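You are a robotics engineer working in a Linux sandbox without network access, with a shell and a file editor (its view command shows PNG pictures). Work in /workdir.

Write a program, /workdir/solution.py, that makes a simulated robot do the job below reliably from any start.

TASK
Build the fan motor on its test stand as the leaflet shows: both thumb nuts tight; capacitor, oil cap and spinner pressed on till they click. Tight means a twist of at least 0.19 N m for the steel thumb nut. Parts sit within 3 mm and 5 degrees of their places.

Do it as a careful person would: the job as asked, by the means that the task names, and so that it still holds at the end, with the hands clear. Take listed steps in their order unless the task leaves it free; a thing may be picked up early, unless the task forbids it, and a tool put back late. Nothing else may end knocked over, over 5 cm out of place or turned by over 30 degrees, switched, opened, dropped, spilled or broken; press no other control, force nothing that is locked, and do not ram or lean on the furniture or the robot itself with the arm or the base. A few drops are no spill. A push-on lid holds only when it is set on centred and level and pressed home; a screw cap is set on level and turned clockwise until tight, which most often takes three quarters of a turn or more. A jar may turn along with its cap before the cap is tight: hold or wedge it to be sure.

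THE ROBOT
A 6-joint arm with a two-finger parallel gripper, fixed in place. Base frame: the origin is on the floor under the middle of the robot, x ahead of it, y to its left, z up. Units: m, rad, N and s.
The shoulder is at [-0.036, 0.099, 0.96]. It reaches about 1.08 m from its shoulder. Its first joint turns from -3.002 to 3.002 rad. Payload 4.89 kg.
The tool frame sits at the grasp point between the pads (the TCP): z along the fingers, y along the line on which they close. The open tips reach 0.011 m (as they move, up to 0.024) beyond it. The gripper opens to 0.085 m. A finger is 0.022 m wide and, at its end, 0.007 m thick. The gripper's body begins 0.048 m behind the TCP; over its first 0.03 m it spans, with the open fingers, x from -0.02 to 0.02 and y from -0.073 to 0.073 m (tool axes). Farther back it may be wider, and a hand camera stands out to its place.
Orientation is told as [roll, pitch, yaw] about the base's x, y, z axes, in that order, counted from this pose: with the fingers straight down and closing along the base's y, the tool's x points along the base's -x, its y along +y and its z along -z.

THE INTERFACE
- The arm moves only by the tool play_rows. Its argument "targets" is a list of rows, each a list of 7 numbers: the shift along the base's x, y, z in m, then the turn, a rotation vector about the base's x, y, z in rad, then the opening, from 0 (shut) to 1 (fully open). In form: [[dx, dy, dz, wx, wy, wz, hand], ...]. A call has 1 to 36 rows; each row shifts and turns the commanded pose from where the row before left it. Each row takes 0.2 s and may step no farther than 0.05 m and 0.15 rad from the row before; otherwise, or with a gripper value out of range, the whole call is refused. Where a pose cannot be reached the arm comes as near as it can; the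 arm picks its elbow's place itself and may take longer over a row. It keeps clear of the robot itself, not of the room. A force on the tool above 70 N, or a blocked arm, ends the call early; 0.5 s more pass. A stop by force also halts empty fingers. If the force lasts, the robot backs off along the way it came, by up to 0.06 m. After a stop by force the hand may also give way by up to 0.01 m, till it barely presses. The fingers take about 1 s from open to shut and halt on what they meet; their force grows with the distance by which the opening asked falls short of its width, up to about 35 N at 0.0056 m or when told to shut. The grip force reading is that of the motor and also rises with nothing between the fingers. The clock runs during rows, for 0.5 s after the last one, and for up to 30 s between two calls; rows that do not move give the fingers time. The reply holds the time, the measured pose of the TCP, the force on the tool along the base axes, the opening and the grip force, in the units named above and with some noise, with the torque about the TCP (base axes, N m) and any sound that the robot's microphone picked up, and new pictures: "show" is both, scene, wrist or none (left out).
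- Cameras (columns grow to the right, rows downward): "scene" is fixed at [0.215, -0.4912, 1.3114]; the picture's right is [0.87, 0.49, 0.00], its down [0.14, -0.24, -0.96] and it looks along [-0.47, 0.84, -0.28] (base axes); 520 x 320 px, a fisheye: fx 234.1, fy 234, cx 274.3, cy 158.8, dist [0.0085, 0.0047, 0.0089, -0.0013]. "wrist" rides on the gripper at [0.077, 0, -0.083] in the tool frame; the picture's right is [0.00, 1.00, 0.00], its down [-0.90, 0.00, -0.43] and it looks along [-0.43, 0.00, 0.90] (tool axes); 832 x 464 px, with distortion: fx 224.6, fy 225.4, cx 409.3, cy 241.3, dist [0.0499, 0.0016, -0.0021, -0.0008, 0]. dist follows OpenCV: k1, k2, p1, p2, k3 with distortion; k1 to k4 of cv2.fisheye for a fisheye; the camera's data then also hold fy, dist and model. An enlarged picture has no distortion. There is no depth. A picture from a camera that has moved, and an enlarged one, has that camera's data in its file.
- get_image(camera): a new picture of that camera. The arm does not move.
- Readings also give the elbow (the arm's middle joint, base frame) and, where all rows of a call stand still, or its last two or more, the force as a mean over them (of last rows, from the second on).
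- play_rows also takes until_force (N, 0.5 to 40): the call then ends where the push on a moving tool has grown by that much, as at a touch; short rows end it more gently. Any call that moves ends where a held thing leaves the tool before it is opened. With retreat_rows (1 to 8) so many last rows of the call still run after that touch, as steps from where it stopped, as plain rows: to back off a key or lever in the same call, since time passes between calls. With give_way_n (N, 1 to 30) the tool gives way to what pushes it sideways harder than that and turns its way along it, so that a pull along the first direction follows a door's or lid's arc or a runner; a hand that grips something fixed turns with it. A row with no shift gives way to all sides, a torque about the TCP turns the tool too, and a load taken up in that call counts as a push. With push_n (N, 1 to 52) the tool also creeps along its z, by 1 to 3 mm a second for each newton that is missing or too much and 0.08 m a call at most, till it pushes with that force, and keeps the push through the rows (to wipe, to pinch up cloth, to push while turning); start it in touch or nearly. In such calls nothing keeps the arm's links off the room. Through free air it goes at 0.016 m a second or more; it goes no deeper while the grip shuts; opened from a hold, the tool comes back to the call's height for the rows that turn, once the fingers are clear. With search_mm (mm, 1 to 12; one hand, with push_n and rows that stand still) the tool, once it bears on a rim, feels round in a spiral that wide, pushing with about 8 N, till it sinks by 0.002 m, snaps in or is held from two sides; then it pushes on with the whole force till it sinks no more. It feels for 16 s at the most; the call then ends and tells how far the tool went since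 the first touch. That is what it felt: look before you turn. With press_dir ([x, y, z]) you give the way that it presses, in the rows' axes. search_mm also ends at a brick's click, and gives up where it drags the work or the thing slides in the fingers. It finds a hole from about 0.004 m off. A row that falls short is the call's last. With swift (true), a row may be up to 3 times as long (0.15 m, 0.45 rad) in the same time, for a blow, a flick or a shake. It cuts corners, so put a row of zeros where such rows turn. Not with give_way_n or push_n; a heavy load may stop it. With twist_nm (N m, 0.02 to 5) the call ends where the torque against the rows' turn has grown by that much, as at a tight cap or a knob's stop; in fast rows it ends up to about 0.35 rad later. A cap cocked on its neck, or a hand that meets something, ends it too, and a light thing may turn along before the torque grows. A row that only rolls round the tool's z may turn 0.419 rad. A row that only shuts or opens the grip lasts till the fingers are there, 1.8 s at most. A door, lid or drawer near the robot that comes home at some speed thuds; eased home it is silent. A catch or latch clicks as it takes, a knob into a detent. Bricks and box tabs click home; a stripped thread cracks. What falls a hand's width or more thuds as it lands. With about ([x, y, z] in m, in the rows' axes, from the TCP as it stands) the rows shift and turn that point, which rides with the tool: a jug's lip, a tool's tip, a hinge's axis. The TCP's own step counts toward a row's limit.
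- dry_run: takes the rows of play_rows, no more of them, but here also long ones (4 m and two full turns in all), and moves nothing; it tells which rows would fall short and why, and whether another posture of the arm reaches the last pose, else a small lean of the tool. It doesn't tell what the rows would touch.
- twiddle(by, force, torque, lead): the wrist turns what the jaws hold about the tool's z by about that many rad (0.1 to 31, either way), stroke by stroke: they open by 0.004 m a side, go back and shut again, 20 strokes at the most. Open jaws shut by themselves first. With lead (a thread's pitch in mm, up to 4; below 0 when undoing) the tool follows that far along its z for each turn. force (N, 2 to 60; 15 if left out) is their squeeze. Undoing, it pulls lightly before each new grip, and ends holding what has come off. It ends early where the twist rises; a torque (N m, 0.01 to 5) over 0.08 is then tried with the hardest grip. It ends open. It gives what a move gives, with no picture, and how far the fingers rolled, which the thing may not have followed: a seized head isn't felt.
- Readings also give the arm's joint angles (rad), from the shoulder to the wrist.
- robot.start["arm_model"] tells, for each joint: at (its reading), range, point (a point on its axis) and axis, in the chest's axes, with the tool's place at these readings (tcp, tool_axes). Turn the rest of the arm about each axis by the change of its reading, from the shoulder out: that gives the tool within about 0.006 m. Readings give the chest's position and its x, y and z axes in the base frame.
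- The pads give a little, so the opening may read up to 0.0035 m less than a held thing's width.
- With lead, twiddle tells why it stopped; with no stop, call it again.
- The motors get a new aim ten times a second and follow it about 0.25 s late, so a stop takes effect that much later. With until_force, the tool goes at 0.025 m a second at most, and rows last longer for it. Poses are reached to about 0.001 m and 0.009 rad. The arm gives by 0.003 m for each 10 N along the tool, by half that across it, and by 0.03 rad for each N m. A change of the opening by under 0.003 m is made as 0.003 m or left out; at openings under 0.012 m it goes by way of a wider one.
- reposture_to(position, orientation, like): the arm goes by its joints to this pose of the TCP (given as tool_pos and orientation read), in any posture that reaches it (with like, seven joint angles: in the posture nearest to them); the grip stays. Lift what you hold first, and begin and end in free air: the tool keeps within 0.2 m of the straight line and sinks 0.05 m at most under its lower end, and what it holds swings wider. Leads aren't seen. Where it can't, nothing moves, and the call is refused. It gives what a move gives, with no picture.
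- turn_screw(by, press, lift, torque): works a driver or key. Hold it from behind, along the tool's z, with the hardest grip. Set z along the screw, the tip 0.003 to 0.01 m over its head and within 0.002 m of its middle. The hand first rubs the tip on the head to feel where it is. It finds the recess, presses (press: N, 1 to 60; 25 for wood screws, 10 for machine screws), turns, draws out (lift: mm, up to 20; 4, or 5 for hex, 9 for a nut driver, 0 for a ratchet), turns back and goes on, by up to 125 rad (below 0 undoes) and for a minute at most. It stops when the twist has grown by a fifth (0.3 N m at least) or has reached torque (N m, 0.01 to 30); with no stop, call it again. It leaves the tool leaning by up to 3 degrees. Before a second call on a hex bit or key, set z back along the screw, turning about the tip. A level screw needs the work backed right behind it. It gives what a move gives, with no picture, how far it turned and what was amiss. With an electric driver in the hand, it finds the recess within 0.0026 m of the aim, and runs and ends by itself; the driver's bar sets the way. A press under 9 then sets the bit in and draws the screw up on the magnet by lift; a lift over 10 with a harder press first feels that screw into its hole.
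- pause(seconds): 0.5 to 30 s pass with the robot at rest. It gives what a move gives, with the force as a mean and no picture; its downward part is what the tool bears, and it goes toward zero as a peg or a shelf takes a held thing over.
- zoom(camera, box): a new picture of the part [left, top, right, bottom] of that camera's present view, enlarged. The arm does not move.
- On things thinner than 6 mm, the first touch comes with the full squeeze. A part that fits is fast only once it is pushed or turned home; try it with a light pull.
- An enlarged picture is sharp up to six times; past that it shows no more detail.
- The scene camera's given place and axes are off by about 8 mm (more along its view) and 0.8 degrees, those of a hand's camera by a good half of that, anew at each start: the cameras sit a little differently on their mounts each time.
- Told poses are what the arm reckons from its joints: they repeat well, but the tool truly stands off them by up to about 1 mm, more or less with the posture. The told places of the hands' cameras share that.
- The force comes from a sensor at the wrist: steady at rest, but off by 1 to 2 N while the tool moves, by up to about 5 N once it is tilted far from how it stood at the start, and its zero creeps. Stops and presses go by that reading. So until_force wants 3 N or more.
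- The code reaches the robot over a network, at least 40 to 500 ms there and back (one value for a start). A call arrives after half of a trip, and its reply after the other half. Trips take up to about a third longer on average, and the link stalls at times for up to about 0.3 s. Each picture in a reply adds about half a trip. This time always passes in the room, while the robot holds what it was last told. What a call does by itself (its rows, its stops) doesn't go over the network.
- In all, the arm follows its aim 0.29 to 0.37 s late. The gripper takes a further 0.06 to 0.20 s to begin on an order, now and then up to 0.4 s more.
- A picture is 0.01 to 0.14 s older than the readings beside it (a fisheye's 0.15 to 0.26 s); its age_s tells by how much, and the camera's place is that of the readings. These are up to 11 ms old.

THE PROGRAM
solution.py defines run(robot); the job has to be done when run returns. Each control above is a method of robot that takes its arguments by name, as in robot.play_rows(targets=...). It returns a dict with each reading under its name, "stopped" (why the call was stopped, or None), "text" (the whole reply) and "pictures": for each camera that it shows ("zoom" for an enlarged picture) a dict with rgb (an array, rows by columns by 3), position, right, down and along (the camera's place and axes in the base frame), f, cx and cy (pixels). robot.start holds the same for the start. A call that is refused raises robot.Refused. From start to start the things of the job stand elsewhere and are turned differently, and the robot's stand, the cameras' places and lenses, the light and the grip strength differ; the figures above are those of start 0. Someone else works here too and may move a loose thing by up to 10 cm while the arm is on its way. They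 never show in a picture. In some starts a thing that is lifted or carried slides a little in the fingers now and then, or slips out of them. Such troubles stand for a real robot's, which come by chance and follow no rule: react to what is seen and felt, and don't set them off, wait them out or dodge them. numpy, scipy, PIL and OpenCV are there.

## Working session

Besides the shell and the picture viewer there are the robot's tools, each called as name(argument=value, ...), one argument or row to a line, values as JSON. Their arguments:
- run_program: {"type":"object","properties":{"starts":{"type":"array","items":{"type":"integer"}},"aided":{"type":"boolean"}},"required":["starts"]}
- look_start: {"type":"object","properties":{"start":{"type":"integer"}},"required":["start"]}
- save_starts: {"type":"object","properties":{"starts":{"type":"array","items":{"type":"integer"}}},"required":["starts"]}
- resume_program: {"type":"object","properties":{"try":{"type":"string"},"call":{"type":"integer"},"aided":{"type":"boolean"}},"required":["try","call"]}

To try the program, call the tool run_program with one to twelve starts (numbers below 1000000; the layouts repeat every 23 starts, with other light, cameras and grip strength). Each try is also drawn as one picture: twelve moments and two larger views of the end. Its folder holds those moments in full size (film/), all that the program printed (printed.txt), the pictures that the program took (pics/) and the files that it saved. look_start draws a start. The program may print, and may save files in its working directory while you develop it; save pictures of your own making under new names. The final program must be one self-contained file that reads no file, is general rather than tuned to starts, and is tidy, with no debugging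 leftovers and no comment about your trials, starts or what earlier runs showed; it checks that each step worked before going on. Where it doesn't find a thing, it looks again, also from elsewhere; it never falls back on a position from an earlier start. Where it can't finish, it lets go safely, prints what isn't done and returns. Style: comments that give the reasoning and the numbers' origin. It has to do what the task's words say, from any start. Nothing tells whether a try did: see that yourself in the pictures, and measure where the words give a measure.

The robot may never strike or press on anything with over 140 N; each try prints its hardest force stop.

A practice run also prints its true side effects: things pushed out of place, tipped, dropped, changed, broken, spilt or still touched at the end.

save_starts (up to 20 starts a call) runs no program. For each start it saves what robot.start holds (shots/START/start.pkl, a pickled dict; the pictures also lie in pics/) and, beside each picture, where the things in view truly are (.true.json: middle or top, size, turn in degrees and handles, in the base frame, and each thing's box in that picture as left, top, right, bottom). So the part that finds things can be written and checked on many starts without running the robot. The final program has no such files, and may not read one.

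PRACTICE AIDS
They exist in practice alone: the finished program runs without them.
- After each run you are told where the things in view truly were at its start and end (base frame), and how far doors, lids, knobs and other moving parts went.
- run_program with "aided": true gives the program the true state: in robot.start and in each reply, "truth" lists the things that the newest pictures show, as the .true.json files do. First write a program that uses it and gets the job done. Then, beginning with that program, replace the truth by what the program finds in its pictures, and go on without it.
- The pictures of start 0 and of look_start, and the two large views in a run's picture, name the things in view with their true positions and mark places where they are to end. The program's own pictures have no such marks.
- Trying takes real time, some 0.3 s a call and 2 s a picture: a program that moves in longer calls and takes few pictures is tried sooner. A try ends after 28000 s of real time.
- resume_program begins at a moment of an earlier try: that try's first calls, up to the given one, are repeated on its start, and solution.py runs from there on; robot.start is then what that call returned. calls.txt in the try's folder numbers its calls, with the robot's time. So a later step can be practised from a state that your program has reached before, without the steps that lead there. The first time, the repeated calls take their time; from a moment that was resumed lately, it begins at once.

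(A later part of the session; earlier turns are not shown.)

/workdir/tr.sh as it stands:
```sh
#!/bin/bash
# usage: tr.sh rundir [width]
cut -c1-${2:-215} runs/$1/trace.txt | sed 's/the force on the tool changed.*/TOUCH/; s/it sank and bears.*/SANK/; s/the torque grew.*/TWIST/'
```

View /workdir/start0/pics/000_scene.png

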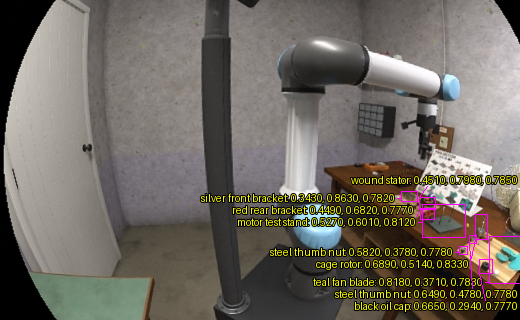

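```bash
cd /workdir && for s in 0 15; do echo == $s; ./tr.sh 019_start$s 200 | grep -v '^     [a-z]' | grep -v confirm | tail -n +28 | head -64; done
```

```text
== 0
  #130 inspect s0.63 [525.81 602.53 760.66] tilt0.0 yaw-145.4  cpu1
  #130 sits rubber mount True s0.84 [36.41 -0.45 13.5 ] tilt0.5 yaw-120.0 cpu0
  #130 fit DONE rubber mount t392 cpu24
    #137 t424 {'until_force': 6} [  17.41 -112.36   11.76] F [ 0.  -0.5 -0.1] Tz-0.03 w31.2 [] 
  #139 take c5.0 w24.0/24.0 ff34 phi0 pick19 place0 goal [-0.  -0.  27.5] tilt0.0 yaw180.0 last look s0.86 cpu0
  #141 see_hold s0.80/0.80 moved [ 0.21  0.79 -0.04] [-0.09 -0.   -0.38] off0.49 cpu1
    #143 t440 {'until_force': 5} [-0.08  0.03 27.66] F [ 0.7 -0.4 -0.2] Tz0.01 w24.0 [] stopped in row 15: TOUCH
  #149 inspect s0.63 [525.76 602.59 760.65] tilt0.0 yaw-145.4  cpu1
  #149 sits red bracket True s0.76 [ 0.4  -0.02 27.55] tilt0.1 yaw-179.9 cpu0
  #149 fit DONE red bracket t450 cpu21
    #156 t476 {'until_force': 6} [  14.09 -209.41   18.25] F [ 0.9 -0.5 -0.7] Tz0.00 w22.3 [] 
  #158 take c4.5 w15.6/15.6 ff26 phi0 pick0 place0 goal [-0.   0.  33.2] tilt0.0 yaw-165.0 last look s0.81 cpu0
  #160 see_hold s0.73/0.73 moved [ 0.25  0.97 -0.03] [ 0.    0.02 -0.25] off0.57 cpu1
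    #162 t488 {'until_force': 5} [ 0.25 -0.2  33.44] F [ 0.7 -0.7 -0.6] Tz-0.01 w15.6 [] stopped in row 3: TOUCH
  #168 inspect s0.65 [525.87 602.62 760.65] tilt0.0 yaw-145.4  cpu1
  #168 sits bearing True s0.90 [ 0.57  0.17 33.56] tilt1.0 yaw-165.0 cpu0
  #168 fit DONE bearing t498 cpu14
    #175 t533 {'until_force': 6} [  70.82 -266.19   18.35] F [ 0.5 -0.4 -0.3] Tz0.01 w35.2 [] 
  #177 take c3.1 w28.0/25.2 ff8 phi0 pick0 place0 goal [-0.  -0.  39.5] tilt0.0 yaw-165.0 last look s0.88 cpu0
    #178 t541 {} [ 0.49  0.55 59.1 ] F [ 0.4 -0.2 -0.3] Tz0.01 w22.3 [] stopped in row 14: the held thing left the tool; the commanded pose is
    #185 t562 {'until_force': 6} [  85.79 -323.78   18.05] F [ 0.6 -0.7 -0.3] Tz0.00 w35.2 [] 
  #187 take c3.2 w28.0/25.2 ff8 phi0 pick0 place0 goal [-0.  -0.  39.5] tilt0.0 yaw-165.0 last look s0.85 cpu0
  #189 see_hold s0.50/0.58 moved [-0.65  0.63  2.12] [ 0.   -1.93  0.15] off0.57 cpu1
    #191 t575 {'until_force': 5} [-0.87 -0.38 44.86] F [ 0.6 -0.5 -0.4] Tz-0.03 w25.2 [] stopped in row 4: TOUCH
    #192 t593 {'push_n': 8, 'search_mm': 4} [-4.41 -1.53 39.55] F [ 1.5 -0.8  6.6] Tz-0.01 w24.8 ['the tool went since the first touch: [0.0019, 0.0028, -0.003'] 
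    #193 t594 {'until_force': 5} [-4.32 -1.54 39.45] F [ 1.1 -0.3  8.2] Tz-0.02 w25.2 [] 
  #199 inspect s0.62 [525.69 602.69 760.65] tilt0.0 yaw-145.4  cpu1
  #199 sits felt ring False s0.38 [-1.42 -0.42 35.85] tilt6.4 yaw-165.4 cpu0
  #287 seek raised Trouble('no felt ring was found')
  #287 fit raised Trouble('no felt ring was found')
== 15
  #118 fit DONE rubber mount t336 cpu61
    #125 t371 {'until_force': 6} [-14.82 -99.59   7.02] F [ 1.3  2.2 -0.8] Tz-0.15 w24.4 [] 
  #127 take c7.9 w18.0/16.8 ff9 phi25 pick25 place25 goal [36.   0.  13.5] tilt0.0 yaw120.0 last look s0.94 cpu1
  #129 see_hold s0.68/0.70 moved [-0.05 -0.14  0.2 ] [-0.15 -0.04 -0.34] off-1.20 cpu1
    #131 t382 {'until_force': 5} [ 35.42  -0.18 102.97] F [ 2.1  1.5 -1.2] Tz-0.12 w17.1 [] stopped in row 3: TOUCH
    #132 t395 {'push_n': 8, 'search_mm': 4} [35.42  0.51 24.38] F [ 3.6 -1.   0.9] Tz-0.16 w17.9 [] 
    #133 t396 {'until_force': 5} [35.52  0.53 18.67] F [ 2.5  1.7 -1.9] Tz-0.15 w17.9 [] stopped in row 4: TOUCH
    #134 t404 {'push_n': 8, 'search_mm': 4} [36.43  0.67 12.08] F [ 2.1  1.4 -0.2] Tz-0.14 w17.9 ['the tool went since the first touch: [-0.0011, -0.0006, -0.0'] stopped in row 5: SANK
  #140 inspect s0.65 [541.56 620.28 760.6 ] tilt0.0 yaw-138.5  cpu1
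  #140 sits rubber mount True s0.87 [36.69  0.01 13.56] tilt0.4 yaw120.0 cpu0
  #140 fit DONE rubber mount t416 cpu23
    #147 t452 {'until_force': 6} [ 151.82 -267.02    9.11] F [0.8 0.  0.1] Tz0.04 w43.1 [] 
  #149 take c4.4 w36.0/36.1 ff23 phi6 pick13 place6 goal [-0.   0.  27.5] tilt0.0 yaw180.0 last look s0.75 cpu1
  #151 see_hold s0.77/0.77 moved [0.93 0.29 0.36] [ 0.01 -0.28 -0.2 ] off-1.20 cpu1
    #153 t468 {'until_force': 5} [-0.31  0.12 27.71] F [-1.2 -0.5  1. ] Tz0.02 w36.1 [] stopped in row 15: TOUCH
  #159 inspect s0.65 [541.65 620.44 760.59] tilt0.0 yaw-138.5  cpu1
  #159 sits red bracket True s0.77 [-0.21  0.35 27.44] tilt0.1 yaw-179.7 cpu0
  #159 fit DONE red bracket t478 cpu24
  #165 take raised Mishap('the bearing is not where it was')
  #181 seek bearing cpu5
    #184 t554 {'until_force': 6} [ -29.65 -154.69   18.11] F [-0.1 -0.1  0.1] Tz0.02 w22.4 [] 
  #186 take c3.6 w15.6/15.1 ff22 phi0 pick0 place0 goal [ 0.   0.  33.2] tilt0.0 yaw180.0 last look s0.90 cpu0
  #188 see_hold s0.69/0.72 moved [-0.63  0.33 -0.38] [ 0.   -0.23 -0.1 ] off-1.13 cpu1
    #190 t566 {'until_force': 5} [-0.48 -0.36 38.62] F [ 0.8  0.9 -1. ] Tz0.01 w15.1 [] stopped in row 3: TOUCH
    #191 t573 {'push_n': 8, 'search_mm': 4} [ 0.11  0.4  32.12] F [ 0.1 -0.1  0.9] Tz0.01 w15.1 ['the tool went since the first touch: [-0.0004, -0.0014, -0.0'] stopped in row 5: SANK
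  #197 inspect s0.65 [541.38 620.52 760.59] tilt0.0 yaw-138.6  cpu1
  #197 sits bearing True s0.94 [ 0.02  0.86 33.65] tilt0.4 yaw-180.0 cpu0
  #197 fit DONE bearing t583 cpu34
    #204 t618 {'until_force': 6} [  68.14 -331.64   18.31] F [-0.4  0.   0.5] Tz0.01 w35.3 [] 
  #206 take c5.6 w28.0/26.0 ff7 phi0 pick0 place0 goal [ 0.   0.  39.5] tilt0.0 yaw180.0 last look s0.88 cpu1
  #208 see_hold s0.49/0.51 moved [-0.13  0.29  0.15] [-0.    0.33 -0.09] off-1.13 cpu1
    #210 t629 {'until_force': 5} [-0.27 -0.17 46.89] F [-0.7 -0.1  0.3] Tz0.00 w26.0 [] stopped in row 3: TOUCH
    #211 t632 {'push_n': 8, 'search_mm': 4} [-1.32 -0.3  35.39] F [-0.5 -0.1  1.2] Tz0.02 w25.5 ['the tool went since the first touch: [0.0002, 0.0006, -0.009'] stopped in row 5: SANK
  #217 inspect s0.63 [541.59 620.45 760.58] tilt0.0 yaw-138.5  cpu1
  #217 sits felt ring True s0.90 [ 0.2  -0.33 39.4 ] tilt1.0 yaw-180.0 cpu0
  #217 fit DONE felt ring t642 cpu23
    #224 t666 {'until_force': 6} [ -84.38 -240.96   27.78] F [-2.5 -2.5  1.3] Tz-0.31 w65.2 [] 
  #226 take c12.6 w58.0/58.0 ff24 phi40 pick40 place40 goal [ 50.38 506.68  -0.5 ] tilt0.0 yaw138.5 last look s0.51 cpu0
  #229 see_hold s0.71/0.71 moved [-0.7  -0.15  0.21] [-0.   -0.33 -0.05] off-1.13 cpu1
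    #231 t686 {'until_force': 4} [ 50.12 507.15   0.41] F [ 2.7  2.1 -5.1] Tz-0.18 w58.0 [] stopped in row 5: TOUCH
    #240 t703 {'until_force': 6} [ 49.34 506.74   2.12] F [-0.6  0.1  0. ] Tz0.02 w65.2 [] 
  #242 take c0.0 w58.0/58.0 ff24 phi0 pick0 place0 goal [-0. -0. 45.] tilt0.0 yaw180.0 last look s0.58 cpu0
  #244 see_hold s0.54/0.54 moved [1.1  0.31 0.48] [ 0.01 -0.12 -0.01] off-1.13 cpu1
    #246 t719 {'until_force': 5} [-0.78 -0.36 44.66] F [-1.1 -0.4 -3.1] Tz0.02 w58.0 [] 
  #252 inspect s0.63 [541.57 620.52 760.58] tilt0.0 yaw-138.5  cpu1
  #252 sits stator True s0.60 [-0.46  0.21 44.86] tilt0.1 yaw-179.9 cpu0
  #252 fit DONE stator t728 cpu14
    #259 t747 {'until_force': 6} [-36.41 119.08  80.72] F [-0.7 -0.6  0.2] Tz0.02 w12.3 [] 
  #261 take c0.0 w5.4/5.9 ff29 phi0 pick0 place0 goal [-0.  -0.  29.5] tilt0.0 yaw180.0 last look s0.45 cpu1
  #263 see_hold s0.46/0.57 moved [-1.98  0.21  5.23] [-0.06 -4.67  0.65] off-1.04 cpu1
    #265 t758 {'until_force': 5} [ 0.04 -0.9  50.64] F [-0.6 -0.1 -1.9] Tz0.01 w5.9 [] stopped in row 4: TOUCH
    #266 t775 {'push_n': 8, 'search_mm': 4} [-1.17 -2.88 49.86] F [ 1.9 -4.3  3.9] Tz0.07 w5.9 ['the tool went since the first touch: [-0.0016, 0.0035, -0.00'] 
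    #267 t777 {'until_force': 5} [-1.95 -2.51 49.87] F [ 1.7 -1.5 -1.3] Tz0.02 w5.9 [] stopped in row 2: TOUCH
    #268 t787 {'push_n': 8, 'search_mm': 4} [-4.67 -2.19 40.5 ] F [-0.4 -0.5 -2. ] Tz0.03 w5.9 ['the tool went since the first touch: [0.0042, 0.002, -0.0092'] stopped in row 5: SANK
    #269 t788 {'until_force': 5} [-4.97 -1.41 40.4 ] F [-0.5 -1.  -2.6] Tz0.02 w5.9 [] stopped in row 3: TOUCH
    #273 t798 {'until_force': 4} [-36.28 118.92  -2.26] F [-1.3 -0.3 -2.5] Tz0.02 w5.9 [] 
  #291 seek rotor cpu9
    #294 t870 {'until_force': 6} [-115.61   88.59   12.5 ] F [ 0.7  0.2 -0.2] Tz0.03 w14.3 [] 
  #296 take c9.4 w7.6/8.1 ff30 phi105 pick11 place15 goal [ -3.31 533.58  18.47] tilt90.0 yaw149.2 last look s0.50 cpu1
  #298 see_hold s0.46/0.58 moved [-1.6  -0.31  3.63] [1.48 3.73 0.6 ] off-1.13 cpu1
    #300 t886 {'until_force': 4} [ -2.88 533.34  18.15] F [-2.5 -0.9  1. ] Tz0.01 w8.1 [] 
    #309 t916 {'until_force': 6} [ 49.3  506.69  11.05] F [ 3.8  1.9 -1.7] Tz-0.04 w14.3 [] 
  #311 take c5.0 w7.6/8.1 ff30 phi48 pick46 place48 goal [-0.  -0.  29.5] tilt0.0 yaw105.0 last look s0.48 cpu0
  #313 see_hold s0.40/0.51 moved [-4.6   0.26  3.23] [-0.23 -1.76  0.29] off-1.04 cpu1
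```

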